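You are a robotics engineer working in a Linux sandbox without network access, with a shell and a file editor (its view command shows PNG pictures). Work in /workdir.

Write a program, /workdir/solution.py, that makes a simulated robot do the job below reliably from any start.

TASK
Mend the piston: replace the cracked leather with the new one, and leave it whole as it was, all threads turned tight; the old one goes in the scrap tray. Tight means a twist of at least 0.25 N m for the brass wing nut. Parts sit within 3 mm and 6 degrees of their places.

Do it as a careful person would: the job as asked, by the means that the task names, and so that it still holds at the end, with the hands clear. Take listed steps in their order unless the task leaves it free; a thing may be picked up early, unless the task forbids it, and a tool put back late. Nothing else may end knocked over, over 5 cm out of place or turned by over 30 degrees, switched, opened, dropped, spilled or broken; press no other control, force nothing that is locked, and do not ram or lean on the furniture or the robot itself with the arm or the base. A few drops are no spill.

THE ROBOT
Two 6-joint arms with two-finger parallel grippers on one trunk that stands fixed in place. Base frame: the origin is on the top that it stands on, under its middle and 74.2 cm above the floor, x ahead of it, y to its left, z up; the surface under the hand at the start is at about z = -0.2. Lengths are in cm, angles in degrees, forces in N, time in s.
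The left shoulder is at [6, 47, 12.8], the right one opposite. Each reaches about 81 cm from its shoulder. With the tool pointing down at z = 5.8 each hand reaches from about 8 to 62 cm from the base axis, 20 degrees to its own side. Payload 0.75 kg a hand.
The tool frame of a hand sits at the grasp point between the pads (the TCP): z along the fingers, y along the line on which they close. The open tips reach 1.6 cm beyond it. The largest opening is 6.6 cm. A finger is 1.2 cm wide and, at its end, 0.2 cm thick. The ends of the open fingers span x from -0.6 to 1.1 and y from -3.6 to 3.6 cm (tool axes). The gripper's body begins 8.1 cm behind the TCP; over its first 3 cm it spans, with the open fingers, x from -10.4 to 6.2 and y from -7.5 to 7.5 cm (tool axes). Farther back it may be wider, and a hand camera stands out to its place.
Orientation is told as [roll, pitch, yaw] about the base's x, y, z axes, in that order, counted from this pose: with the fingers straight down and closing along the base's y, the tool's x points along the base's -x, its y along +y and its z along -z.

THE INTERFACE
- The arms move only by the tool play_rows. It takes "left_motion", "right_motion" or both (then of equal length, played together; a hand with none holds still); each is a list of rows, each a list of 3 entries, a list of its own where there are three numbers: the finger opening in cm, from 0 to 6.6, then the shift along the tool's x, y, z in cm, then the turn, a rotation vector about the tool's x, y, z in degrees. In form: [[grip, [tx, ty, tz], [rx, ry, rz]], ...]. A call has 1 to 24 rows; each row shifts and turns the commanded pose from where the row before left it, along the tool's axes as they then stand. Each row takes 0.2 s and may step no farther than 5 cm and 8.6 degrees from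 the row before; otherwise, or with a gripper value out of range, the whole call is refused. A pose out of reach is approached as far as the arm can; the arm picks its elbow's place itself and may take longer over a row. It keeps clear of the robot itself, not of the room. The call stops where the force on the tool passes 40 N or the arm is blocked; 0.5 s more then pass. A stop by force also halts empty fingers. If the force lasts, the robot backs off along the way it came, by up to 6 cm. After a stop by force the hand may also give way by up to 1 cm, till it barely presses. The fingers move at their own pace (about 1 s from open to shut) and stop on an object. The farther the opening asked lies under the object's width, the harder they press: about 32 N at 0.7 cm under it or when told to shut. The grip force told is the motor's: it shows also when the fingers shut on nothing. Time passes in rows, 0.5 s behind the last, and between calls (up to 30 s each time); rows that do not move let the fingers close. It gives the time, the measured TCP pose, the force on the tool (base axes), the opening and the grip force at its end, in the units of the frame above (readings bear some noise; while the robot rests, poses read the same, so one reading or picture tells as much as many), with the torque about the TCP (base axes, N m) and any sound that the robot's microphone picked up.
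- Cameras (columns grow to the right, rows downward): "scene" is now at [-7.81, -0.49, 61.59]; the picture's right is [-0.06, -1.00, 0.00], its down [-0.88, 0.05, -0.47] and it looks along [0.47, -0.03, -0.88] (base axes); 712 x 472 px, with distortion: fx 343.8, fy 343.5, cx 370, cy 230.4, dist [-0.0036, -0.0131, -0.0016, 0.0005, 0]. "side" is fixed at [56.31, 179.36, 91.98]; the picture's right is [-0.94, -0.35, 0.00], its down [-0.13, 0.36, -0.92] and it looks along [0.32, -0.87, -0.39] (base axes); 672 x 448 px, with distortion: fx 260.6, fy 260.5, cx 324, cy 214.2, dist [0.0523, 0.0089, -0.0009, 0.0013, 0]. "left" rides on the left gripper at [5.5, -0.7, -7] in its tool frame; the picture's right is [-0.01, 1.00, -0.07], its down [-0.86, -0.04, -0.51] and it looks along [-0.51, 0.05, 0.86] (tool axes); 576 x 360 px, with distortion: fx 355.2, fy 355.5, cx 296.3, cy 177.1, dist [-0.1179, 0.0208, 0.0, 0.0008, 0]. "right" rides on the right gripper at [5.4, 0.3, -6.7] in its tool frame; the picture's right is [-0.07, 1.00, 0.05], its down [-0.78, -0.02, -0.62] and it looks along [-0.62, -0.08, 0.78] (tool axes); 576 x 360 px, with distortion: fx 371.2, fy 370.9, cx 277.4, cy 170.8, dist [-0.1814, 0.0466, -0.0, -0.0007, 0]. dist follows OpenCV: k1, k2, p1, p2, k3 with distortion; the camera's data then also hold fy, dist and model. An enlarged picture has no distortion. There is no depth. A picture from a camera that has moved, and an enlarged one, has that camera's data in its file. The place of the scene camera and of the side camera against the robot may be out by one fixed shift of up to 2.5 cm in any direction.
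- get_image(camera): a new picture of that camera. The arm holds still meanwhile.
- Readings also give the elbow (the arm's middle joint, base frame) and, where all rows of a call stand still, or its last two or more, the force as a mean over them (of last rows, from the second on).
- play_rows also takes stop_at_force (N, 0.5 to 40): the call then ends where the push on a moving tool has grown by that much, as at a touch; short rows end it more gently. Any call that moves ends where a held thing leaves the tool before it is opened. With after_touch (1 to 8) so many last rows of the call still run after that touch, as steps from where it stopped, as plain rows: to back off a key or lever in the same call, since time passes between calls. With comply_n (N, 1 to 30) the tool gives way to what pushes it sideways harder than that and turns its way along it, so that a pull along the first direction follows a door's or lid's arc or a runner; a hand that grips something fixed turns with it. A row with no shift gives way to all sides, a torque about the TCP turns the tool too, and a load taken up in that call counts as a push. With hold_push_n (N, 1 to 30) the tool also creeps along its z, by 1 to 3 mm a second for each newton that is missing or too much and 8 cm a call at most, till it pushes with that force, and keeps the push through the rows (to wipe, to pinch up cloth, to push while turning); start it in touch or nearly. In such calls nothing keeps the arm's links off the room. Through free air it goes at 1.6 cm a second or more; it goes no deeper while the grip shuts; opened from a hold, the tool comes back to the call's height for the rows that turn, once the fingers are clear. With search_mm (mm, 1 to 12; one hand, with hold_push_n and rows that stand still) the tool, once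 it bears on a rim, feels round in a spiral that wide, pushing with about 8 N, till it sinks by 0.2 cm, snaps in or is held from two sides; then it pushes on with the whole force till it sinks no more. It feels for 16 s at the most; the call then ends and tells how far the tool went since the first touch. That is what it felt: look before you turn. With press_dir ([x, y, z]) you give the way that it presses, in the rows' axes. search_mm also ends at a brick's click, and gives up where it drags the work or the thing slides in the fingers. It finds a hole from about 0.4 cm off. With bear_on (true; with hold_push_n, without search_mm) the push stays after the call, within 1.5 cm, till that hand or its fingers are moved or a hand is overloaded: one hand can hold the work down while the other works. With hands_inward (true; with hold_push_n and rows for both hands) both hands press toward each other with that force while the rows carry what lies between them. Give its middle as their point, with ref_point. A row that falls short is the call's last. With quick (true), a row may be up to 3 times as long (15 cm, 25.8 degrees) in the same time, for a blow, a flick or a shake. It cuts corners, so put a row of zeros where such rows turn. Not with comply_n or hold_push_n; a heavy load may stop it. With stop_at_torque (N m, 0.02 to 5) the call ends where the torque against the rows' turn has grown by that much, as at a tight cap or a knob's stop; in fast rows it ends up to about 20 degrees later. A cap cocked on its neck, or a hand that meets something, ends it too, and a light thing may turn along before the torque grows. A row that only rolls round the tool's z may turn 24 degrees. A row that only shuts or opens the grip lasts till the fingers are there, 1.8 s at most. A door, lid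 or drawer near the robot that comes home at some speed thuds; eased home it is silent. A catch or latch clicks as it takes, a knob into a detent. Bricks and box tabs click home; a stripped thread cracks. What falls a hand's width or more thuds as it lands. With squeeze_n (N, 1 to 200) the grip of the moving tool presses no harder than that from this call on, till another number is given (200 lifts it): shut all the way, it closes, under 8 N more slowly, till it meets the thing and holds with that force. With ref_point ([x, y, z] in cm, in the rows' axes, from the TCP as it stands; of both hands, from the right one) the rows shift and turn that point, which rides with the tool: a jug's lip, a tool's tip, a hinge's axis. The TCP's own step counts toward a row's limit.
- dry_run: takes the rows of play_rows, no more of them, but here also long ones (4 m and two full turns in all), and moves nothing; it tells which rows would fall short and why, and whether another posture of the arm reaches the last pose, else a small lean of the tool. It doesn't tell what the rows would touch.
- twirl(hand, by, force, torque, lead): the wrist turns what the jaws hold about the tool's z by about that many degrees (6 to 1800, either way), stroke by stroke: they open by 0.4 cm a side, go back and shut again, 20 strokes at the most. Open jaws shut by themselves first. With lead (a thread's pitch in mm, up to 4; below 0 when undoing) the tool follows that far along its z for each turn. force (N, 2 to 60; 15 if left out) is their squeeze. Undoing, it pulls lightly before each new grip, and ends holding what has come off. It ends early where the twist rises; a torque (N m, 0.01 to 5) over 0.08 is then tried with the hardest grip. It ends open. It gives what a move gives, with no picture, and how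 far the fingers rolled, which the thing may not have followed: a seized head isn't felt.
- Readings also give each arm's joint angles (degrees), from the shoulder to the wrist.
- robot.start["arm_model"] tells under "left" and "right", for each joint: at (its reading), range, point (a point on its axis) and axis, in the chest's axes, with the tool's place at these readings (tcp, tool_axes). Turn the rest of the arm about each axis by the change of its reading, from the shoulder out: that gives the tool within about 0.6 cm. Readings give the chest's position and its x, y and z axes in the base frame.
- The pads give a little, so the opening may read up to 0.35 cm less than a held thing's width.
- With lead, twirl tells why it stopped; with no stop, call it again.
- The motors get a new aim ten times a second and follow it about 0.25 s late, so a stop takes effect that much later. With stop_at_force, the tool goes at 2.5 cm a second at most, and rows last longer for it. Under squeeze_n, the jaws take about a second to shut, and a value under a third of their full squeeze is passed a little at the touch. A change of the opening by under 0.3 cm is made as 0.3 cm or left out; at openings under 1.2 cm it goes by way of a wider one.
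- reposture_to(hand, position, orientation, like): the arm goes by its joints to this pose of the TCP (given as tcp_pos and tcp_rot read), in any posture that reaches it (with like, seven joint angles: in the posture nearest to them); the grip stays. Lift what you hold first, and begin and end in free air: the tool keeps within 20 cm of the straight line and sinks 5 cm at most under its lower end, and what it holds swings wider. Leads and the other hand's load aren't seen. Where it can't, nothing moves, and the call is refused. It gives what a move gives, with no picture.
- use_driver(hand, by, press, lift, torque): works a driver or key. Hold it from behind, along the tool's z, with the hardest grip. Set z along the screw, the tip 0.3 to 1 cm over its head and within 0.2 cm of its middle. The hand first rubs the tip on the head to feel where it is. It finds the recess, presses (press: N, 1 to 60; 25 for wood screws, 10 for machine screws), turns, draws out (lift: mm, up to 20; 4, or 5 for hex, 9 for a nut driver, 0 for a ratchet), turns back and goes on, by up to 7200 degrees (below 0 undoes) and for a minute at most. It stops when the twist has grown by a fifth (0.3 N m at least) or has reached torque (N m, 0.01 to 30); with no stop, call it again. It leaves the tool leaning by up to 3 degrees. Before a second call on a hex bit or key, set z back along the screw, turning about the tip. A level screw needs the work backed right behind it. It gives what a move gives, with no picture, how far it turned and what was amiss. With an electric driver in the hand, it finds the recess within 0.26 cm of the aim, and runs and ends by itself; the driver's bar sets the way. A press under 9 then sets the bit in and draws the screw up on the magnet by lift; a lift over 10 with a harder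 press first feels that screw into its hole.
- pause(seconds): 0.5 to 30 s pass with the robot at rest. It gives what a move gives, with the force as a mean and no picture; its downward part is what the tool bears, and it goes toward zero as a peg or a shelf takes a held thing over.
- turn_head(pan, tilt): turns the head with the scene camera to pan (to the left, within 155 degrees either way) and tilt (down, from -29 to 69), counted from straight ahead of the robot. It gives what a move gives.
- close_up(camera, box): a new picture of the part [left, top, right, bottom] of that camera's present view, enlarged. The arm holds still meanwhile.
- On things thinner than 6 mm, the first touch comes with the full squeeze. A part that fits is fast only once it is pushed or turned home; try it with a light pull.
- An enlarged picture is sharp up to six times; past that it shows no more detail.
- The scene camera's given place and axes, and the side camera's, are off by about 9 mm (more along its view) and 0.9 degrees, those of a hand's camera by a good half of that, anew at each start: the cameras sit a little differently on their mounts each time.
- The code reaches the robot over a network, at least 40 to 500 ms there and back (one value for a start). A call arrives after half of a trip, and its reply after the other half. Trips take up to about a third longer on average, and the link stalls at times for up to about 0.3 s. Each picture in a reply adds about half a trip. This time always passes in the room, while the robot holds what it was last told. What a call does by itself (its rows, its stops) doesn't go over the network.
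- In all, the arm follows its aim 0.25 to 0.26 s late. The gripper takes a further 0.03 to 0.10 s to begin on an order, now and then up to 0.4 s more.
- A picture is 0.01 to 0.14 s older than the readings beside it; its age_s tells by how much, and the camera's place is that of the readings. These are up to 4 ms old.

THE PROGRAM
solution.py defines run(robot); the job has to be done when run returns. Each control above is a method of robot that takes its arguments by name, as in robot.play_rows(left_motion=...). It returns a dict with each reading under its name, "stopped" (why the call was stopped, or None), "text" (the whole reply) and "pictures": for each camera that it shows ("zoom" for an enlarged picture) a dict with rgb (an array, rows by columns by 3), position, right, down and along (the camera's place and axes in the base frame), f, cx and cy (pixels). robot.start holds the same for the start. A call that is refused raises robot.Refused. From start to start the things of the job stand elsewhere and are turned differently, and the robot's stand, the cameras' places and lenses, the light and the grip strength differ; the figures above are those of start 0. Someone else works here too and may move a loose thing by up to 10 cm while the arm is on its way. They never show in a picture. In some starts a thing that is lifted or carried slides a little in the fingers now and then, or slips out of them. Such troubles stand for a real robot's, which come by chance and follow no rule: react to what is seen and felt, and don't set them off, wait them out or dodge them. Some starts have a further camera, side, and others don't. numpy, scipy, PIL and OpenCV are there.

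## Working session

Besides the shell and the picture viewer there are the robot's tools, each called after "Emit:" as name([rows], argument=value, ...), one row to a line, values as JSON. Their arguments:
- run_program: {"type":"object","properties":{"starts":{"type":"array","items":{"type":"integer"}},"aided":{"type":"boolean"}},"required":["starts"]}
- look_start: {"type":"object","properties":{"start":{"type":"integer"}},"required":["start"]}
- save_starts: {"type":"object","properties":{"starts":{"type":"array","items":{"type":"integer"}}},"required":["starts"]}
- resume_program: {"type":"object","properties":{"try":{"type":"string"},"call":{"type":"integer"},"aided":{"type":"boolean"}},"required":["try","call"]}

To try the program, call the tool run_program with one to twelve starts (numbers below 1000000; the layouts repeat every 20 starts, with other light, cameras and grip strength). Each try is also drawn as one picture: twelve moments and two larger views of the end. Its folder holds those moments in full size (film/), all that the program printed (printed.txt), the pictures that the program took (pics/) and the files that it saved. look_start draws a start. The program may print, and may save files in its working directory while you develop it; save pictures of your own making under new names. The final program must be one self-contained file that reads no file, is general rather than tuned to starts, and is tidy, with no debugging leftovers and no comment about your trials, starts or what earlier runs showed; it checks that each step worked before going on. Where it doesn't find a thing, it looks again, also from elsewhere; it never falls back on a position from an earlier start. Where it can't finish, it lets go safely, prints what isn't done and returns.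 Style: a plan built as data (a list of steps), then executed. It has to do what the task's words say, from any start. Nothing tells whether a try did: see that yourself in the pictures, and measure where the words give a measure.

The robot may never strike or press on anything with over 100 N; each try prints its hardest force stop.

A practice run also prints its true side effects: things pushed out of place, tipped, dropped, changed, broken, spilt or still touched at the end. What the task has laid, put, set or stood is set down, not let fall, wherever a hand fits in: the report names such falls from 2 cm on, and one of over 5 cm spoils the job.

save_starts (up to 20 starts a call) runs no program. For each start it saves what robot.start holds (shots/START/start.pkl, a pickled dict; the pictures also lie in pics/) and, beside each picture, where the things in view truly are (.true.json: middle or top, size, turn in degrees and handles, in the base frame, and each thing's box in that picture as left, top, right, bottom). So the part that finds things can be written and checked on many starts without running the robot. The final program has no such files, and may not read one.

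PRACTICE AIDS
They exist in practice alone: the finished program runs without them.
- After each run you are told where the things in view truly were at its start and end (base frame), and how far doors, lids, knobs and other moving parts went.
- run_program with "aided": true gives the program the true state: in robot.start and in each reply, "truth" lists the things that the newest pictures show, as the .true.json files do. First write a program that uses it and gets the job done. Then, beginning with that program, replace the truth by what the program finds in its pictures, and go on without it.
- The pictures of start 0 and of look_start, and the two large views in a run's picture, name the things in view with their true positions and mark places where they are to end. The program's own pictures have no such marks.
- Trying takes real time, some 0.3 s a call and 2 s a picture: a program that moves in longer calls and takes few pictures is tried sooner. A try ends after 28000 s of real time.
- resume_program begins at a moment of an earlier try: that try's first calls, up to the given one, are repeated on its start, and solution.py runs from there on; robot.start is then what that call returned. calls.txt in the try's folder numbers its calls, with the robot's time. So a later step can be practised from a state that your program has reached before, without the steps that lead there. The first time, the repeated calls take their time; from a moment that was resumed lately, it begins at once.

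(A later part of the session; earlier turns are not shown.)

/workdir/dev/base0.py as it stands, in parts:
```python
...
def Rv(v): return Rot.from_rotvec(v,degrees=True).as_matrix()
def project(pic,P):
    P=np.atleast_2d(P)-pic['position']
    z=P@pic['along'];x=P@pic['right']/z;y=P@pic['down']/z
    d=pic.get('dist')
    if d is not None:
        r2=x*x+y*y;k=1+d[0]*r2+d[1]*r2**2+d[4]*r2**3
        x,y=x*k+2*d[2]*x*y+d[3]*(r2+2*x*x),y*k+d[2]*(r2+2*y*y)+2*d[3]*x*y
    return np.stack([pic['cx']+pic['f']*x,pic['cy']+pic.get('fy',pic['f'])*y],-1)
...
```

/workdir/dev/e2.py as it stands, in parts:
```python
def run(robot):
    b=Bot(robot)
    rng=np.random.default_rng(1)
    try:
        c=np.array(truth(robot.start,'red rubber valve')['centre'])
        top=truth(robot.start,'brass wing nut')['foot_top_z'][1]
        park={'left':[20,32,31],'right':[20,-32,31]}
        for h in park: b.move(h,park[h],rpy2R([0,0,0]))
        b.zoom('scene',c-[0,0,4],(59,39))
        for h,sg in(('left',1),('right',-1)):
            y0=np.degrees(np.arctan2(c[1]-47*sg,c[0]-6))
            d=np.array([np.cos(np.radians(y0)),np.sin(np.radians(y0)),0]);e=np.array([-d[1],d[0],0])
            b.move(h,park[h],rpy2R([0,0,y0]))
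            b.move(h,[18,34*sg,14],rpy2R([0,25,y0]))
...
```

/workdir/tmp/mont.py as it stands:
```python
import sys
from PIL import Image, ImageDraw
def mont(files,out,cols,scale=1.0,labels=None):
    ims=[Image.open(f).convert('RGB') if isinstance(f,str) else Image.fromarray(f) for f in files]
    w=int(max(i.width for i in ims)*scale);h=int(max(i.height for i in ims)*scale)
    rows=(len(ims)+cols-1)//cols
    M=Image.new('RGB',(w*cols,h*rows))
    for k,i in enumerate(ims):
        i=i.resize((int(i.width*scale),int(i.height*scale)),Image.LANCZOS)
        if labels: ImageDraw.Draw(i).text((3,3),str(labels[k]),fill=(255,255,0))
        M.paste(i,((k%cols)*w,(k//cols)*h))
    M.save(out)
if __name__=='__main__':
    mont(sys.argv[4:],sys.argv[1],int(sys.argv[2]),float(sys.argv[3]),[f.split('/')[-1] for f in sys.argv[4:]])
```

Emit:
run_program(starts=[0,3,9], aided=true)

```text
start 0: the program ran to its end; ended at 188 s after 173 calls; force stops 0; side effects: none; picture: runs/003_start0/film.png
truly, at the start (base frame, cm): new leather middle [24.7, 15.8, 0.6], turned -55.0 degrees; brass follower middle [16.9, 4.7, 8.9], turned -94.0 degrees; red rubber valve middle [16.9, 4.7, 10.7], turned -94.0 degrees; steel valve guard middle [16.9, 4.7, 12.1], turned -94.0 degrees; white spacer middle [16.9, 4.7, 13.3], turned -94.0 degrees; brass wing nut middle [16.9, 4.7, 15.1], turned -94.0 degrees; cracked leather middle [16.9, 4.7, 8.1], turned -94.0 degrees; scrap tray top [17.1, -16.3, 0.3], turned -96.0 degrees; piston leaflet middle [40.8, -3.9, 13.5], turned -89.0 degrees; scrap tray middle [17.1, -16.3, 1.3], turned -96.0 degrees
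truly, at the end (base frame, cm): new leather middle [24.7, 15.8, 0.6], turned -55.0 degrees; brass follower middle [16.9, 4.7, 8.9], turned -94.0 degrees; red rubber valve middle [16.9, 4.7, 10.7], turned -94.0 degrees; steel valve guard middle [16.9, 4.7, 12.1], turned -94.0 degrees; white spacer middle [16.9, 4.7, 13.3], turned -94.0 degrees; brass wing nut middle [16.9, 4.7, 15.1], turned -94.0 degrees; cracked leather middle [16.9, 4.7, 8.1], turned -94.0 degrees; scrap tray top [17.1, -16.3, 0.3], turned -96.0 degrees; scrap tray middle [17.1, -16.3, 1.3], turned -96.0 degrees; piston leaflet middle [40.8, -3.9, 13.5], turned -89.0 degrees
 6.61 0.1 t 149.9 []
144 right cmd [15.66 -1.17 19.8 ] [ -0.   -15.    78.09] err [-0.07 -0.47 -1.07] [ 0.47 -0.69  0.15] F [1.0, 6.4, 0.9] [-0.11, -0.01, -0.01] w 6.61 0.1 t 153.1 []
146 right cmd [14.01 -9.   13.8 ] [ -0.   -15.    78.09] err [ 0.09 -0.49 -0.95] [ 0.98 -0.7   0.17] F [1.7, 4.7, 0.2] [-0.12, 0.1, -0.03] w 6.61 0.0 t 155.3 []
148 right cmd [14.84 -5.08  6.8 ] [ 0.   -5.   78.09] err [-0.06 -0.39 -0.17] [ 2.21 -1.17  0.33] F [-1.2, -4.4, -0.6] [0.11, -0.05, 0.02] w 6.61 0.1 t 157.5 []
150 right cmd [ 9.94 -4.05  6.8 ] [ 0.   -5.   78.09] err [ 0.19 -0.5  -0.21] [ 2.23 -1.07  0.24] F [0.1, -5.5, -0.7] [0.09, 0.01, 0.0] w 6.61 0.0 t 159.3 []
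152 right cmd [19.73 -6.12  6.8 ] [ 0.   -5.   78.09] err [-0.05 -0.26 -0.32] [ 1.86 -0.89  0.25] F [0.2, 0.5, 0.1] [-0.04, 0.01, 0.04] w 6.61 0.1 t 161.6 []
154 right cmd [ 13.19 -12.91   8.8 ] [ -0.   -15.    78.09] err [ 0.26 -0.31 -0.93] [ 1.33 -0.48 -0.15] F [1.4, 5.0, -1.2] [-0.08, 0.01, 0.0] w 6.61 0.0 t 163.8 []
156 right cmd [15.04 -4.11  9.8 ] [ -0.   -35.    78.09] err [-0.05 -0.75 -0.07] [ 1.89 -0.72  0.17] F [-1.1, -4.1, 1.2] [-0.13, 0.05, -0.01] w 6.61 0.0 t 166.0 []
158 right cmd [13.81 -9.98 19.8 ] [ 0.    0.   78.09] err [-0.19 -1.02 -0.3 ] [ 2.27 -0.89 -0.  ] F [-0.6, -5.4, -2.9] [0.09, -0.01, -0.04] w 6.61 0.0 t 168.6 []
160 right cmd [ 20. -32.  31.] [ 0.    0.   78.09] err [-0.29 -1.12 -1.75] [ 1.73 -0.06  0.01] F [0.2, 1.0, -2.6] [0.08, -0.08, -0.01] w 6.61 0.1 t 171.8 []
161 right cmd [ 22. -12.  22.] [ 0.  0. 90.] err [-0.25 -1.34 -0.28] [ 2.   -0.41 -0.41] F [-1.4, -3.7, -3.3] [-0.08, 0.05, -0.02] w 6.61 0.0 t 174.3 []
162 right cmd [18. -5. 22.] [ 0.  0. 90.] err [-0.1  -1.2  -0.13] [ 2.3  -0.7   0.09] F [-0.8, -4.5, -3.3] [0.11, 0.02, -0.02] w 3.0 0.1 t 175.8 []
163 left cmd [18. 20. 30.] [ -0. -50. -90.] err [ 0.13  0.16 -0.18] [ 0.8  -0.13  0.05] F [2.3, -2.7, 2.2] [0.1, 0.05, -0.1] w 6.61 0.1 t 178.1 []
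164 left cmd [18. 10. 24.] [  0. -55. -90.] err [0.   0.21 0.73] [-0.61 -0.68 -0.01] F [-0.8, 0.2, 3.2] [0.08, 0.01, -0.11] w 6.61 0.1 t 180.2 []
165 right cmd [18. -5. 22.] [ 0.  0. 90.] err [-0.14 -1.14 -0.13] [ 2.3  -0.7   0.09] F [-1.9, -5.4, -2.5] [0.1, 0.01, 0.02] w 3.0 0.0 t 181.5 []
168 right cmd [18. -5. 22.] [ 0.  0. 45.] err [-0.19 -1.02 -0.09] [ 2.34 -0.91  0.42] F [-0.1, -4.0, -2.2] [0.02, 0.02, 0.05] w 3.0 0.0 t 184.6 []
171 right cmd [18. -5. 22.] [0. 0. 0.] err [-0.22 -1.02 -0.08] [ 2.2  -0.8   0.12] F [-0.5, -4.4, -1.9] [0.03, 0.01, 0.03] w 3.0 0.1 t 187.7 []

start 3: the program ran to its end; ended at 173 s after 173 calls; force stops 0; side effects: none; picture: runs/003_start3/film.png
truly, at the start (base frame, cm): new leather middle [9.0, -9.3, 0.7], turned -129.0 degrees; brass follower middle [20.5, 0.6, 8.8], turned -92.0 degrees; red rubber valve middle [20.5, 0.6, 10.6], turned -92.0 degrees; steel valve guard middle [20.5, 0.6, 11.9], turned -92.0 degrees; white spacer middle [20.5, 0.6, 13.1], turned -92.0 degrees; brass wing nut middle [20.5, 0.6, 14.9], turned -92.0 degrees; cracked leather middle [20.5, 0.6, 8.0], turned -92.0 degrees; scrap tray top [20.8, -19.2, 0.3], turned -91.0 degrees; scrap tray middle [20.8, -19.2, 1.4], turned -91.0 degrees; piston leaflet middle [46.2, -0.8, 12.3], turned -110.0 degrees
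truly, at the end (base frame, cm): new leather middle [9.0, -9.3, 0.7], turned -129.0 degrees; brass follower middle [20.5, 0.6, 8.8], turned -92.0 degrees; red rubber valve middle [20.5, 0.6, 10.6], turned -92.0 degrees; steel valve guard middle [20.5, 0.6, 11.9], turned -92.0 degrees; white spacer middle [20.5, 0.6, 13.1], turned -92.0 degrees; brass wing nut middle [20.5, 0.6, 14.9], turned -92.0 degrees; cracked leather middle [20.5, 0.6, 8.0], turned -92.0 degrees; scrap tray top [20.8, -19.2, 0.3], turned -91.0 degrees; scrap tray middle [20.8, -19.2, 1.4], turned -91.0 degrees; piston leaflet middle [46.2, -0.8, 12.3], turned -110.0 degrees
0.03, 0.02] w 6.6 0.0 t 137.8 []
144 right cmd [18.75 -5.14 19.6 ] [  0.   -15.    73.06] err [-0.06  0.23 -1.14] [-1.92 -0.13 -0.13] F [1.2, 6.3, 1.8] [-0.18, 0.01, 0.0] w 6.6 0.1 t 140.8 []
146 right cmd [ 16.42 -12.79  13.6 ] [  0.   -15.    73.06] err [ 0.03  0.1  -0.62] [-1.51 -0.15 -0.01] F [2.3, 6.7, 0.1] [-0.18, 0.06, 0.05] w 6.6 0.1 t 142.8 []
148 right cmd [17.59 -8.97  6.6 ] [ 0.   -5.   73.06] err [ 0.02  0.02 -0.01] [-0.14 -0.48  0.1 ] F [-0.9, -5.5, -0.9] [0.16, -0.03, -0.03] w 6.6 0.0 t 144.9 []
150 right cmd [12.8  -7.51  6.6 ] [ 0.   -5.   73.06] err [ 0.25 -0.14 -0.14] [-0.17 -0.57  0.09] F [-0.4, -5.7, -0.5] [0.15, -0.01, -0.01] w 6.6 0.0 t 146.5 []
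152 right cmd [ 22.37 -10.42   6.6 ] [ 0.   -5.   73.06] err [-0.14 -0.12 -0.01] [-0.46 -0.49  0.19] F [-2.6, -4.2, -0.5] [0.13, -0.1, 0.01] w 6.6 0.2 t 148.7 []
154 right cmd [ 15.25 -16.62   8.6 ] [  0.   -15.    73.06] err [ 0.2   0.02 -0.54] [-1.19 -0.14  0.02] F [1.8, 5.0, -0.4] [-0.16, 0.07, 0.0] w 6.6 0.0 t 150.8 []
156 right cmd [17.88 -8.01  9.6 ] [  0.   -35.    73.06] err [ 0.08 -0.44  0.13] [-0.93 -0.32  0.04] F [-1.2, -4.4, -0.1] [-0.16, 0.03, 0.02] w 6.6 0.1 t 152.8 []
158 right cmd [ 16.13 -13.75  19.6 ] [ 0.    0.   73.06] err [-0.03 -0.22  0.14] [ 0.05 -0.54 -0.06] F [-1.3, -3.9, -3.4] [0.15, -0.02, 0.01] w 6.6 0.0 t 155.0 []
160 right cmd [ 20. -32.  31.] [ 0.    0.   73.06] err [ 0.    0.32 -0.51] [-0.86  0.26  0.04] F [-0.4, 0.7, -3.0] [0.1, -0.11, -0.05] w 6.6 0.0 t 157.7 []
161 right cmd [ 22. -12.  22.] [ 0.  0. 90.] err [ 0.04 -0.36  0.08] [-0.3 -0.3 -0.4] F [-1.6, -4.9, -3.1] [-0.1, 0.09, -0.01] w 6.6 0.2 t 160.1 []
162 right cmd [18. -5. 22.] [ 0.  0. 90.] err [ 0.07 -0.15  0.08] [-0.4 -0.4  0.1] F [-2.1, -6.1, -3.2] [0.15, -0.02, -0.01] w 2.99 0.1 t 161.5 []
163 left cmd [18. 20. 30.] [ -0. -50. -90.] err [ 0.17  0.11 -0.47] [ 1.7   0.13 -0.15] F [3.1, -2.7, 2.3] [0.08, 0.05, -0.05] w 6.6 0.0 t 163.8 []
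164 left cmd [18. 10. 24.] [  0. -55. -90.] err [0.01 0.22 0.08] [ 0.6  -0.7   0.18] F [0.3, 2.0, 1.9] [0.11, 0.06, -0.08] w 6.6 0.1 t 165.8 []
165 right cmd [18. -5. 22.] [ 0.  0. 90.] err [ 0.05 -0.09  0.11] [-0.4 -0.4  0.1] F [-1.5, -6.6, -3.9] [0.15, -0.04, 0.0] w 2.99 0.0 t 167.1 []
168 right cmd [18. -5. 22.] [ 0.  0. 45.] err [0.11 0.06 0.1 ] [ 0.   -0.57  0.1 ] F [-0.2, -0.6, -0.6] [0.14, -0.05, -0.01] w 2.99 0.1 t 169.9 []
171 right cmd [18. -5. 22.] [0. 0. 0.] err [0.03 0.08 0.08] [ 0.  -0.6  0.2] F [0.3, -0.2, 1.7] [0.08, 0.01, 0.02] w 2.99 0.0 t 172.7 []

start 9: the program ran to its end; ended at 188 s after 173 calls; force stops 0; side effects: none; picture: runs/003_start9/film.png
truly, at the start (base frame, cm): new leather middle [26.2, 18.2, 0.7], turned -103.0 degrees; brass follower middle [25.3, -0.9, 8.8], turned -84.0 degrees; red rubber valve middle [25.3, -0.9, 10.6], turned -84.0 degrees; steel valve guard middle [25.3, -0.9, 11.9], turned -84.0 degrees; white spacer middle [25.3, -0.9, 13.1], turned -84.0 degrees; brass wing nut middle [25.3, -0.9, 14.9], turned -84.0 degrees; cracked leather middle [25.3, -0.9, 8.0], turned -84.0 degrees; scrap tray top [29.2, -21.0, 0.3], turned -78.0 degrees; scrap tray middle [29.2, -21.0, 1.2], turned -78.0 degrees; piston leaflet middle [53.8, 15.1, 12.8], turned -70.0 degrees
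truly, at the end (base frame, cm): new leather middle [26.2, 18.2, 0.7], turned -103.0 degrees; brass follower middle [25.3, -0.9, 8.8], turned -84.0 degrees; red rubber valve middle [25.3, -0.9, 10.6], turned -84.0 degrees; steel valve guard middle [25.3, -0.9, 11.9], turned -84.0 degrees; white spacer middle [25.3, -0.9, 13.1], turned -84.0 degrees; brass wing nut middle [25.3, -0.9, 14.9], turned -84.0 degrees; cracked leather middle [25.3, -0.9, 8.0], turned -84.0 degrees; scrap tray top [29.2, -21.0, 0.3], turned -78.0 degrees; scrap tray middle [29.2, -21.0, 1.2], turned -78.0 degrees; piston leaflet middle [53.8, 15.1, 12.8], turned -70.0 degrees
w 6.54 0.1 t 149.8 []
144 right cmd [22.98 -6.43 19.6 ] [  0.   -15.    67.28] err [ 0.02  0.13 -0.88] [-1.63  0.26 -0.08] F [1.8, 5.4, 1.9] [-0.13, 0.02, 0.02] w 6.54 0.0 t 153.0 []
146 right cmd [ 19.89 -13.81  13.6 ] [  0.   -15.    67.28] err [ 0.13  0.04 -0.57] [-1.16  0.07  0.02] F [1.3, 5.9, 0.6] [-0.17, 0.01, 0.0] w 6.54 0.2 t 155.3 []
148 right cmd [ 21.44 -10.12   6.6 ] [-0.   -5.   67.28] err [ 0.11 -0.1   0.18] [ 0.11 -0.26  0.2 ] F [-1.7, -4.4, 1.0] [0.14, -0.08, 0.01] w 6.54 0.2 t 157.5 []
150 right cmd [16.83 -8.19  6.6 ] [-0.   -5.   67.28] err [ 0.16 -0.15  0.23] [ 0.15 -0.17  0.11] F [-0.5, -4.7, -1.2] [0.2, 0.02, 0.0] w 6.54 0.0 t 159.3 []
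152 right cmd [ 26.05 -12.06   6.6 ] [-0.   -5.   67.28] err [-0.05 -0.05  0.35] [ 0.02 -0.22  0.2 ] F [-2.1, -3.2, 0.2] [0.1, -0.1, 0.03] w 6.54 0.0 t 161.4 []
154 right cmd [ 18.35 -17.5    8.6 ] [  0.   -15.    67.28] err [ 0.14 -0.01 -0.25] [-0.76  0.   -0.26] F [2.6, 4.1, -0.3] [-0.1, 0.06, -0.01] w 6.54 0.0 t 163.7 []
156 right cmd [21.82 -9.2   9.6 ] [  0.   -35.    67.28] err [-0.15 -0.49  0.29] [-0.34 -0.3  -0.17] F [-1.8, -2.7, 0.3] [-0.14, 0.02, 0.02] w 6.54 0.1 t 165.9 []
158 right cmd [ 19.51 -14.74  19.6 ] [ 0.    0.   67.28] err [-0.22 -0.2   0.32] [ 0.29 -0.34 -0.18] F [-1.8, -3.5, -2.4] [0.12, -0.08, -0.04] w 6.54 0.1 t 168.3 []
160 right cmd [ 20. -32.  31.] [ 0.    0.   67.28] err [-0.04  0.21 -0.48] [-0.48  0.42 -0.08] F [-0.5, 0.9, -2.1] [0.1, -0.1, 0.0] w 6.54 0.1 t 171.1 []
161 right cmd [ 22. -12.  22.] [ 0.  0. 90.] err [-0.09 -0.53  0.28] [-0.1  0.  -0.5] F [-1.2, -4.3, -1.7] [-0.14, 0.03, -0.02] w 6.54 0.0 t 173.6 []
162 right cmd [18. -5. 22.] [ 0.  0. 90.] err [-0.02 -0.2   0.17] [ 0.3 -0.2  0.1] F [-2.0, -5.9, -2.1] [0.15, -0.04, -0.01] w 3.06 0.1 t 175.2 []
163 left cmd [18. 20. 30.] [ -0. -50. -90.] err [ 0.2  -0.07 -0.03] [0.6  0.2  0.27] F [3.9, -2.2, 2.4] [0.07, 0.04, -0.06] w 6.59 0.0 t 177.5 []
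164 left cmd [18. 10. 24.] [  0. -55. -90.] err [0.22 0.23 0.77] [-0.61 -0.73 -0.03] F [1.4, -0.1, 2.0] [0.08, 0.02, -0.05] w 6.59 0.1 t 179.6 []
165 right cmd [18. -5. 22.] [ 0.  0. 90.] err [-0.03 -0.15  0.15] [ 0.2 -0.3 -0. ] F [-0.4, -5.2, -3.0] [0.12, 0.02, 0.03] w 3.06 0.0 t 180.9 []
168 right cmd [18. -5. 22.] [ 0.  0. 45.] err [-0.02 -0.19  0.19] [ 0.07 -0.35  0.1 ] F [0.9, -1.1, 0.2] [-0.15, 0.05, 0.03] w 3.06 0.1 t 184.0 []
171 right cmd [18. -5. 22.] [0. 0. 0.] err [-0.08 -0.18  0.18] [-0.  -0.3 -0.1] F [-0.4, -1.1, -0.6] [-0.05, 0.06, -0.01] w 3.06 0.0 t 187.1 []
```

```bash
cd /workdir; ls runs; df -h . | tail -1; du -sh runs/*
```

```text
002_start0
003_start0
003_start3
003_start9
/dev/vda        252G  1.7G   80G   3% /
24M	runs/002_start0
84M	runs/003_start0
87M	runs/003_start3
82M	runs/003_start9
```

```bash
cd /workdir; cut -d' ' -f1- runs/003_start0/printed.txt | sed -e 's/ w 6.*//' -e 's/  */ /g' | cut -c1-150 | sed -n '11,34p;50,75p'; python3 -c "
import pickle
L=pickle.load(open('runs/003_start0/log.pkl','rb'))
import collections
C=collections.Counter()
for i,(n,k,r) in enumerate(L):
    for kk in r: 
        C[kk]+=1
        if C[kk]==1 and i>1: print(i,n,kk,str(r[kk])[:200])
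"
```

```text
20 left cmd [14.4 14.38 19.8 ] [ 0. 0. -75.55] err [-0.02 0.52 0.02] [ 0.12 -0.48 -0.05] F [-0.9, 4.5, -1.1] [0.13, 0.08, 0.01]
22 left cmd [16.9 4.7 19.8] [ 0. 0. -75.55] err [-0.08 0.26 0.15] [-0.17 -0.56 0.05] F [-1.6, 6.5, -3.4] [-0.16, 0.01, 0.01]
24 left cmd [17.4 2.76 19.8 ] [ 0. 0. -75.55] err [-0.09 0.24 0.22] [-0.17 -0.56 0.05] F [-1.9, 7.0, -2.8] [-0.11, 0.02, -0.01]
26 left cmd [16.9 4.7 19.8] [ 0. 0. -75.55] err [ 0.03 -0.25 -1.08] [ 1.58 -0.11 0.04] F [0.9, -6.1, 1.8] [0.13, 0.03, 0.02]
28 left cmd [16.4 6.64 19.8 ] [ 0. 0. -75.55] err [ 0.06 -0.24 -0.88] [ 1.48 -0.14 -0.06] F [1.1, -7.4, 1.5] [0.11, 0.04, 0.01]
30 left cmd [16.9 4.7 19.8] [ 0. 0. -75.55] err [-0.06 0.18 0.22] [-0.17 -0.56 0.05] F [-1.4, 6.3, -2.5] [-0.11, 0.02, 0.01]
32 left cmd [18.84 5.2 19.8 ] [ 0. 0. -75.55] err [-0.14 0.11 0.24] [-0.17 -0.56 0.05] F [-1.3, 4.4, -1.6] [-0.06, 0.01, 0.0]
34 left cmd [16.9 4.7 19.8] [ 0. 0. -75.55] err [0.07 0.12 0.25] [-0.17 -0.56 -0.05] F [-0.7, 2.5, 0.1] [-0.06, -0.01, -0.01]
36 left cmd [14.96 4.2 19.8 ] [ 0. 0. -75.55] err [0.13 0.19 0.25] [-0.17 -0.56 -0.05] F [-0.2, 5.4, -2.0] [-0.1, 0.03, 0.0]
38 left cmd [16.9 4.7 19.8] [ 0. 0. -75.55] err [-0.11 0.08 0.26] [-0.17 -0.56 0.05] F [-0.7, 2.2, -0.3] [-0.03, -0.01, -0.01]
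40 left cmd [16.9 4.7 21.8] [ 0. 0. -75.55] err [-0.15 0.2 0.05] [ 0.12 -0.48 0.05] F [-1.5, 6.1, -3.2] [-0.13, -0.03, 0.05]
42 left cmd [16.9 4.7 19.8] [ 0. 0. -75.55] err [-0.05 0.04 0.51] [-0.36 -0.61 0.05] F [0.4, -1.8, 2.1] [0.1, 0.03, 0.03]
44 left cmd [16.9 4.7 19.8] [ 8. 0. -75.55] err [ 0.06 -0.01 0.59] [-0.72 -0.39 -0.05] F [-0.1, 0.0, 1.7] [-0.06, 0.01, -0.06]
46 left cmd [16.9 4.7 19.8] [ 0. 0. -75.55] err [-0.11 0.05 0.35] [-0.09 -0.85 -0.05] F [0.2, -1.3, 1.8] [0.12, -0.02, -0.01]
48 left cmd [16.9 4.7 19.8] [ -8. 0. -75.55] err [ 0.02 -0.02 0.46] [-0.57 -0.97 0.06] F [0.2, 0.3, 1.6] [-0.16, -0.08, 0.02]
50 left cmd [16.9 4.7 19.8] [ 0. 0. -75.55] err [0.11 0.08 0.31] [-0.29 -0.49 0.05] F [-0.4, 1.4, -0.3] [-0.1, -0.01, -0.02]
52 left cmd [16.9 4.7 19.8] [ 0. 8. -75.55] err [0.03 0.25 0.21] [-0.09 -0.43 0.1 ] F [-1.6, 7.4, -3.0] [-0.12, -0.07, -0.01]
54 left cmd [16.9 4.7 19.8] [ 0. 0. -75.55] err [ 0.07 -0.14 -1.09] [1.65 0.01 0.04] F [1.8, -8.3, 2.0] [0.15, -0.02, 0.0]
56 left cmd [16.9 4.7 19.8] [ 0. -8. -75.55] err [ 0.06 -0.16 -1.04] [1.65 0.01 0. ] F [0.8, -7.7, 1.8] [0.17, -0.01, 0.04]
58 left cmd [16.9 4.7 19.8] [ 0. 0. -75.55] err [-0.04 0.27 0.21] [-0.26 -0.58 -0.05] F [-1.5, 6.3, -2.8] [-0.14, -0.01, 0.02]
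60 left cmd [16.9 4.7 19.8] [ 0. 0. -105.55] err [-0.07 0.12 0.19] [-0.06 -0.61 0.35] F [-0.1, 1.4, 0.5] [0.13, 0.07, 0.02]
62 left cmd [16.9 4.7 19.8] [ 0. 0. -45.55] err [-0.07 0.12 0.19] [-0.08 -0.49 -0.25] F [-1.6, 1.9, -1.0] [0.07, -0.03, -0.05]
64 left cmd [16.9 4.7 19.8] [ 0. 0. -15.55] err [-0.01 0.1 0.18] [-0.16 -0.58 -0.15] F [0.3, -0.4, 1.2] [0.13, 0.06, 0.01]
66 left cmd [15.4 10.51 19.8 ] [ -0. -15. -75.55] err [-0.04 -0.13 -0.61] [ 1.4 -0.24 -0.1 ] F [0.4, -5.5, 2.2] [0.15, 0.01, 0.0]
97 right cmd [ 20. -32. 31.] [ 0. 0. 78.09] err [-0.02 -0.03 -0.48] [-0.33 0.38 0.3 ] F [-0.9, 0.2, -3.3] [0.06, -0.07, -0.03]
98 right cmd [14.84 -5.08 19.8 ] [ 0. 0. 78.09] err [ 0.09 -0.31 0.17] [-0.06 -0.29 0.41] F [-1.6, -6.0, -0.5] [-0.1, 0.03, 0.03]
100 right cmd [16.9 4.7 19.8] [ 0. 0. 78.09] err [-0.16 0. 0.23] [ 0.13 -0.33 0.4 ] F [-1.8, -9.9, -3.5] [0.12, 0.02, 0.0]
102 right cmd [17.31 6.66 19.8 ] [ 0. 0. 78.09] err [-0.31 -0.75 0.42] [ 0.33 -0.37 0.4 ] F [-1.2, -5.6, -1.5] [0.12, 0.01, 0.0]
104 right cmd [16.9 4.7 19.8] [ 0. 0. 78.09] err [-0.25 -0.71 -2.01] [-2.61 0.24 0.21] F [-0.6, -0.5, -1.8] [-0.12, 0.07, 0.0]
106 right cmd [16.49 2.74 19.8 ] [ 0. 0. 78.09] err [-0.12 -0.44 -1.38] [-1.53 0.01 0.21] F [2.6, 10.2, 2.1] [-0.12, 0.03, 0.02]
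108 right cmd [16.9 4.7 19.8] [ 0. 0. 78.09] err [-0.24 -0.79 0.27] [ 0.23 -0.36 0.1 ] F [-1.4, -10.1, -3.7] [0.1, -0.01, 0.01]
110 right cmd [14.94 5.11 19.8 ] [ 0. 0. 78.09] err [ 0.02 -0.83 0.25] [ 0.11 -0.43 0. ] F [-0.4, -4.8, -1.7] [0.02, 0.02, 0.0]
112 right cmd [16.9 4.7 19.8] [ 0. 0. 78.09] err [-0.3 -0.66 0.23] [ 0.21 -0.45 -0.1 ] F [-0.7, 3.5, 1.6] [-0.1, 0.03, 0.01]
114 right cmd [18.86 4.29 19.8 ] [ 0. 0. 78.09] err [-0.21 -0.62 0.22] [ 0.11 -0.43 -0.1 ] F [-2.0, -5.7, -2.0] [0.11, -0.03, 0.02]
116 right cmd [16.9 4.7 19.8] [ 0. 0. 78.09] err [ 0.05 -0.72 0.22] [ 0.11 -0.43 0. ] F [-2.0, -5.7, -3.3] [0.11, 0.0, 0.04]
118 right cmd [16.9 4.7 21.8] [ 0. 0. 78.09] err [ 0.07 -0.73 0.3 ] [ 0.11 -0.43 -0.1 ] F [-1.9, -10.3, -4.3] [0.12, 0.02, 0.02]
120 right cmd [16.9 4.7 19.8] [ 0. 0. 78.09] err [ 0.05 -0.51 -1.52] [-1.75 -0.04 0.01] F [2.7, 11.6, 3.2] [-0.13, 0.06, 0.0]
122 right cmd [16.9 4.7 19.8] [ 8. 0. 78.09] err [-0.11 -0.45 -1.43] [-1.89 -0.22 0.01] F [2.7, 11.6, 3.0] [-0.12, -0.01, -0.02]
124 right cmd [16.9 4.7 19.8] [ 0. 0. 78.09] err [ 0.04 -0.56 -1.59] [-1.9 0.2 -0.09] F [1.4, 1.7, -0.1] [0.07, 0.03, 0.04]
126 right cmd [16.9 4.7 19.8] [-8. 0. 78.09] err [ 0.05 -0.58 -1.06] [-1.43 -0. 0.01] F [0.4, 2.7, 0.1] [-0.09, 0.09, -0.01]
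128 right cmd [16.9 4.7 19.8] [ 0. 0. 78.09] err [-0.17 -0.43 -1.56] [-1.71 -0.35 0.02] F [1.3, 10.5, 2.9] [-0.07, -0.01, -0.08]
130 right cmd [16.9 4.7 19.8] [ 0. 8. 78.09] err [-0.25 -0.61 0.49] [ 2.64 -1.07 -0.04] F [-0.1, -0.1, 0.2] [0.11, -0.05, -0.01]
132 right cmd [16.9 4.7 19.8] [ 0. 0. 78.09] err [-0.19 -0.61 -1.74] [-0.16 -0.27 0.01] F [0.5, 4.3, 0.0] [-0.14, -0.01, -0.03]
134 right cmd [16.9 4.7 19.8] [ 0. -8. 78.09] err [ 0.02 -0.54 -1.41] [ 0.39 -0.59 0.03] F [1.6, 8.9, 2.6] [-0.14, 0.05, 0.07]
136 right cmd [16.9 4.7 19.8] [ 0. 0. 78.09] err [-0.16 -0.85 0.2 ] [ 2.15 -0.96 -0. ] F [-2.2, -9.4, -3.5] [0.09, -0.05, 0.01]
138 right cmd [16.9 4.7 19.8] [ 0. 0. 108.09] err [-0.2 -0.8 0.2] [ 2.15 -0.77 -0.12] F [-1.1, -6.0, -2.7] [0.01, 0.04, -0.03]
140 right cmd [16.9 4.7 19.8] [ 0. 0. 48.09] err [-0.12 -0.74 0.2 ] [ 2.18 -1.01 0.32] F [0.3, -0.6, 0.3] [-0.03, 0.05, 0.03]
142 right cmd [16.9 4.7 19.8] [ 0. 0. 18.09] err [-0.17 -0.73 0.2 ] [ 2.18 -0.86 0.53] F [-0.9, -2.5, -0.6] [0.04, -0.01, -0.01]
144 right cmd [15.66 -1.17 19.8 ] [ -0. -15. 78.09] err [-0.07 -0.47 -1.07] [ 0.47 -0.69 0.15] F [1.0, 6.4, 0.9] [-0.11, -0.01, -0.01]
146 right cmd [14.01 -9. 13.8 ] [ -0. -15. 78.09] err [ 0.09 -0.49 -0.95] [ 0.98 -0.7 0.17] F [1.7, 4.7, 0.2] [-0.12, 0.1, -0.03]
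2 play_rows right joints allow a turn about the tool's z of [120.0, -220.0]
3 get_image taken 
4 close_up 6.03 times; it has an f, cx and cy of its own 
7 play_rows left_mean force [0.48, 0.1, 2.69]
7 play_rows right_mean force [1.78, 2.76, 3.03]
15 close_up 4.45 times; it has an f, cx and cy of its own 
93 close_up 4.41 times; it has an f, cx and cy of its own 
102 play_rows right hand out of reach, approached as far as the arm can row 1 (row 1: the arm is stretched; short by 0.8 cm and 0.0 degrees)
167 close_up 3.55 times; it has an f, cx and cy of its own 
```

```bash
cd /workdir; python3 -c "
import pickle,sys
sys.path.insert(0,'tmp')
from mont import mont
L=pickle.load(open('runs/003_start0/log.pkl','rb'))
I=[i for i,(n,k,r) in enumerate(L) if r['pictures'] and i>0]
print(I)
sel=I[2:9]+I[9:11]+I[-5::2]
mont([list(L[i][2]['pictures'].values())[0]['rgb'] for i in sel],'tmp/a.jpg',3,1,sel)
"
```

```text
[3, 4, 8, 10, 12, 14, 15, 17, 18, 21, 23, 25, 27, 29, 31, 33, 35, 37, 39, 41, 43, 45, 47, 49, 51, 53, 55, 57, 59, 61, 63, 65, 67, 69, 71, 73, 75, 77, 79, 81, 86, 88, 90, 92, 93, 95, 96, 99, 101, 103, 105, 107, 109, 111, 113, 115, 117, 119, 121, 123, 125, 127, 129, 131, 133, 135, 137, 139, 141, 143, 145, 147, 149, 151, 153, 155, 157, 159, 166, 167, 169, 170, 172, 173]
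```

View /workdir/tmp/a.jpg

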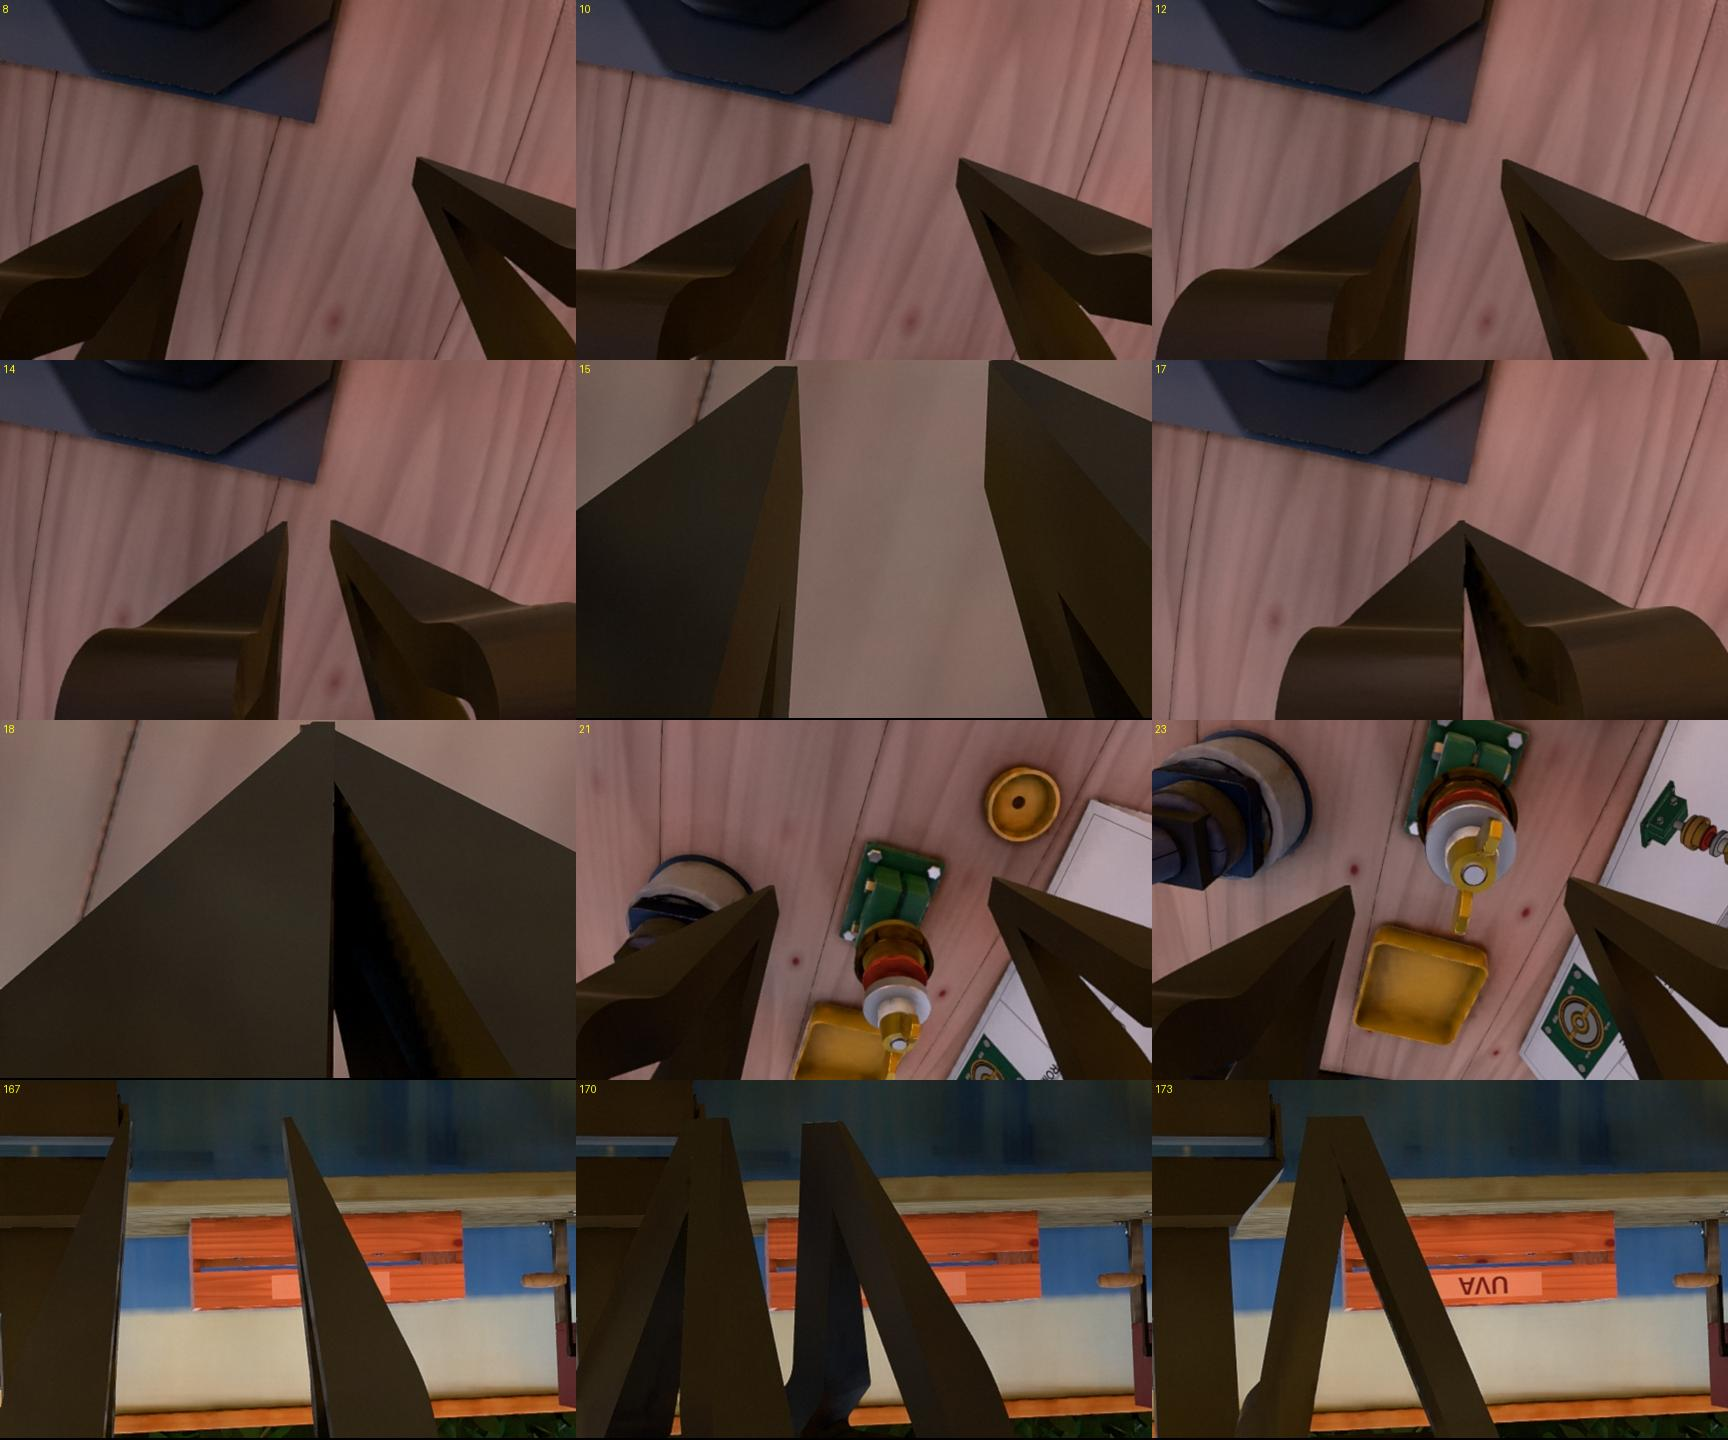

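```bash
cd /workdir; cat > tmp/g0.py <<'E'
import pickle,sys,json
sys.path[:0]=['tmp','dev']
from base0 import *
from mont import mont
L=pickle.load(open('runs/002_start0/log.pkl','rb'))
pic=dict(L[2][2]['pictures']['zoom'])
def bp(pic,u,v,z):
    d=pic['along']+pic['right']*(u-pic['cx'])/pic['f']+pic['down']*(v-pic['cy'])/pic['f']
    return pic['position']+d*(z-pic['position'][2])/d[2]
print(pic['position'],repr(pic['right'].tolist()))
o=bp(pic,305,55,15.1);print(o)
R=Rv([0,0,-94])
for n,u,v,z in [('boltA',560,247,1.0),('boltB',553,451,1.0),('boltC',194,449,1.0),('plate',594,225,.6),('plate',188,222,.6),('blk',523,212,4.5),('blk',525,370,4.5),('blk',208,372,4.5),('blk',521,305,4.5),('blk',521,288,4.5),('wing',165,28,16.2),('wing',433,28,16.2),('rod',283,55,15.1),('rod',326,55,15.1),('hole',277,55,15.1),('hole',333,55,15.1),('hub',260,55,15.1),('hub',350,55,15.1),('sb',270,430,2.4),('sb',463,432,2.4)]:
    print(n,R.T@(bp(pic,u,v,z)-o))
T=[]
for s in range(20):
    t={o['name']:o for o in json.load(open(f'shots/{s}/pics/000_scene.true.json'))['things']}
    z0=t['new leather']['foot_top_z'][0]
    row=[]
    for n in['cracked leather','brass follower','red rubber valve','steel valve guard','white spacer','brass wing nut']:
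        row+=[t[n]['foot_top_z'][0]-z0,t[n]['foot_top_z'][1]-z0]+t[n]['size']
    T.append(row)
T=np.array(T);s=T.sum(1);s/=s.mean();print(s)
print((T/s[:,None]).mean(0).reshape(-1,5).round(3));print((T/s[:,None]).std(0).reshape(-1,5))
L=pickle.load(open('runs/003_start3/log.pkl','rb'))
sel=[21,69,71,73,75,79]
mont([list(L[i][2]['pictures'].values())[0]['rgb'] for i in sel],'tmp/a.jpg',3,1,sel)
E
python3 tmp/g0.py
```

```text
[-7.81 -0.49 61.59] [-0.0602, -0.9982, 0.0]
[18.8   5.25 15.1 ]
boltA [  4.4    2.55 -14.1 ]
boltB [  4.39  -2.81 -14.1 ]
boltC [ -4.14  -2.84 -14.1 ]
plate [  5.21   3.36 -14.5 ]
plate [ -4.93   3.34 -14.5 ]
blk [  3.69   1.79 -10.6 ]
blk [  3.88  -2.2  -10.6 ]
blk [ -3.32  -2.32 -10.6 ]
blk [  3.73  -0.59 -10.6 ]
blk [  3.71  -0.16 -10.6 ]
wing [-2.57 -0.05  1.1 ]
wing [2.61 0.   1.1 ]
rod [-0.43 -0.    0.  ]
rod [0.41 0.   0.  ]
hole [-0.55 -0.01  0.  ]
hole [0.55 0.01 0.  ]
hub [-0.88 -0.01  0.  ]
hub [0.88 0.01 0.  ]
sb [ -2.14  -2.89 -12.7 ]
sb [  2.36  -2.89 -12.7 ]
[0.99 1.07 0.93 0.97 1.02 1.03 1.05 0.94 1.07 0.97 1.03 1.07 1.04 1.01 1.08 0.93 0.95 1.   0.92 0.94]
[[ 7.53  9.14  5.69  5.69  1.61]
 [ 7.93 10.35  4.46  4.24  2.41]
 [10.35 11.65  4.31  4.11  1.3 ]
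 [11.64 13.04  4.21  4.02  1.4 ]
 [13.04 14.15  2.31  2.19  1.1 ]
 [14.14 16.66  5.14  2.12  2.52]]
[[0.03 0.03 0.04 0.04 0.03]
 [0.03 0.03 0.03 0.03 0.03]
 [0.03 0.03 0.02 0.02 0.02]
 [0.03 0.03 0.02 0.02 0.02]
 [0.03 0.03 0.03 0.03 0.03]
 [0.03 0.03 0.02 0.03 0.03]]
```

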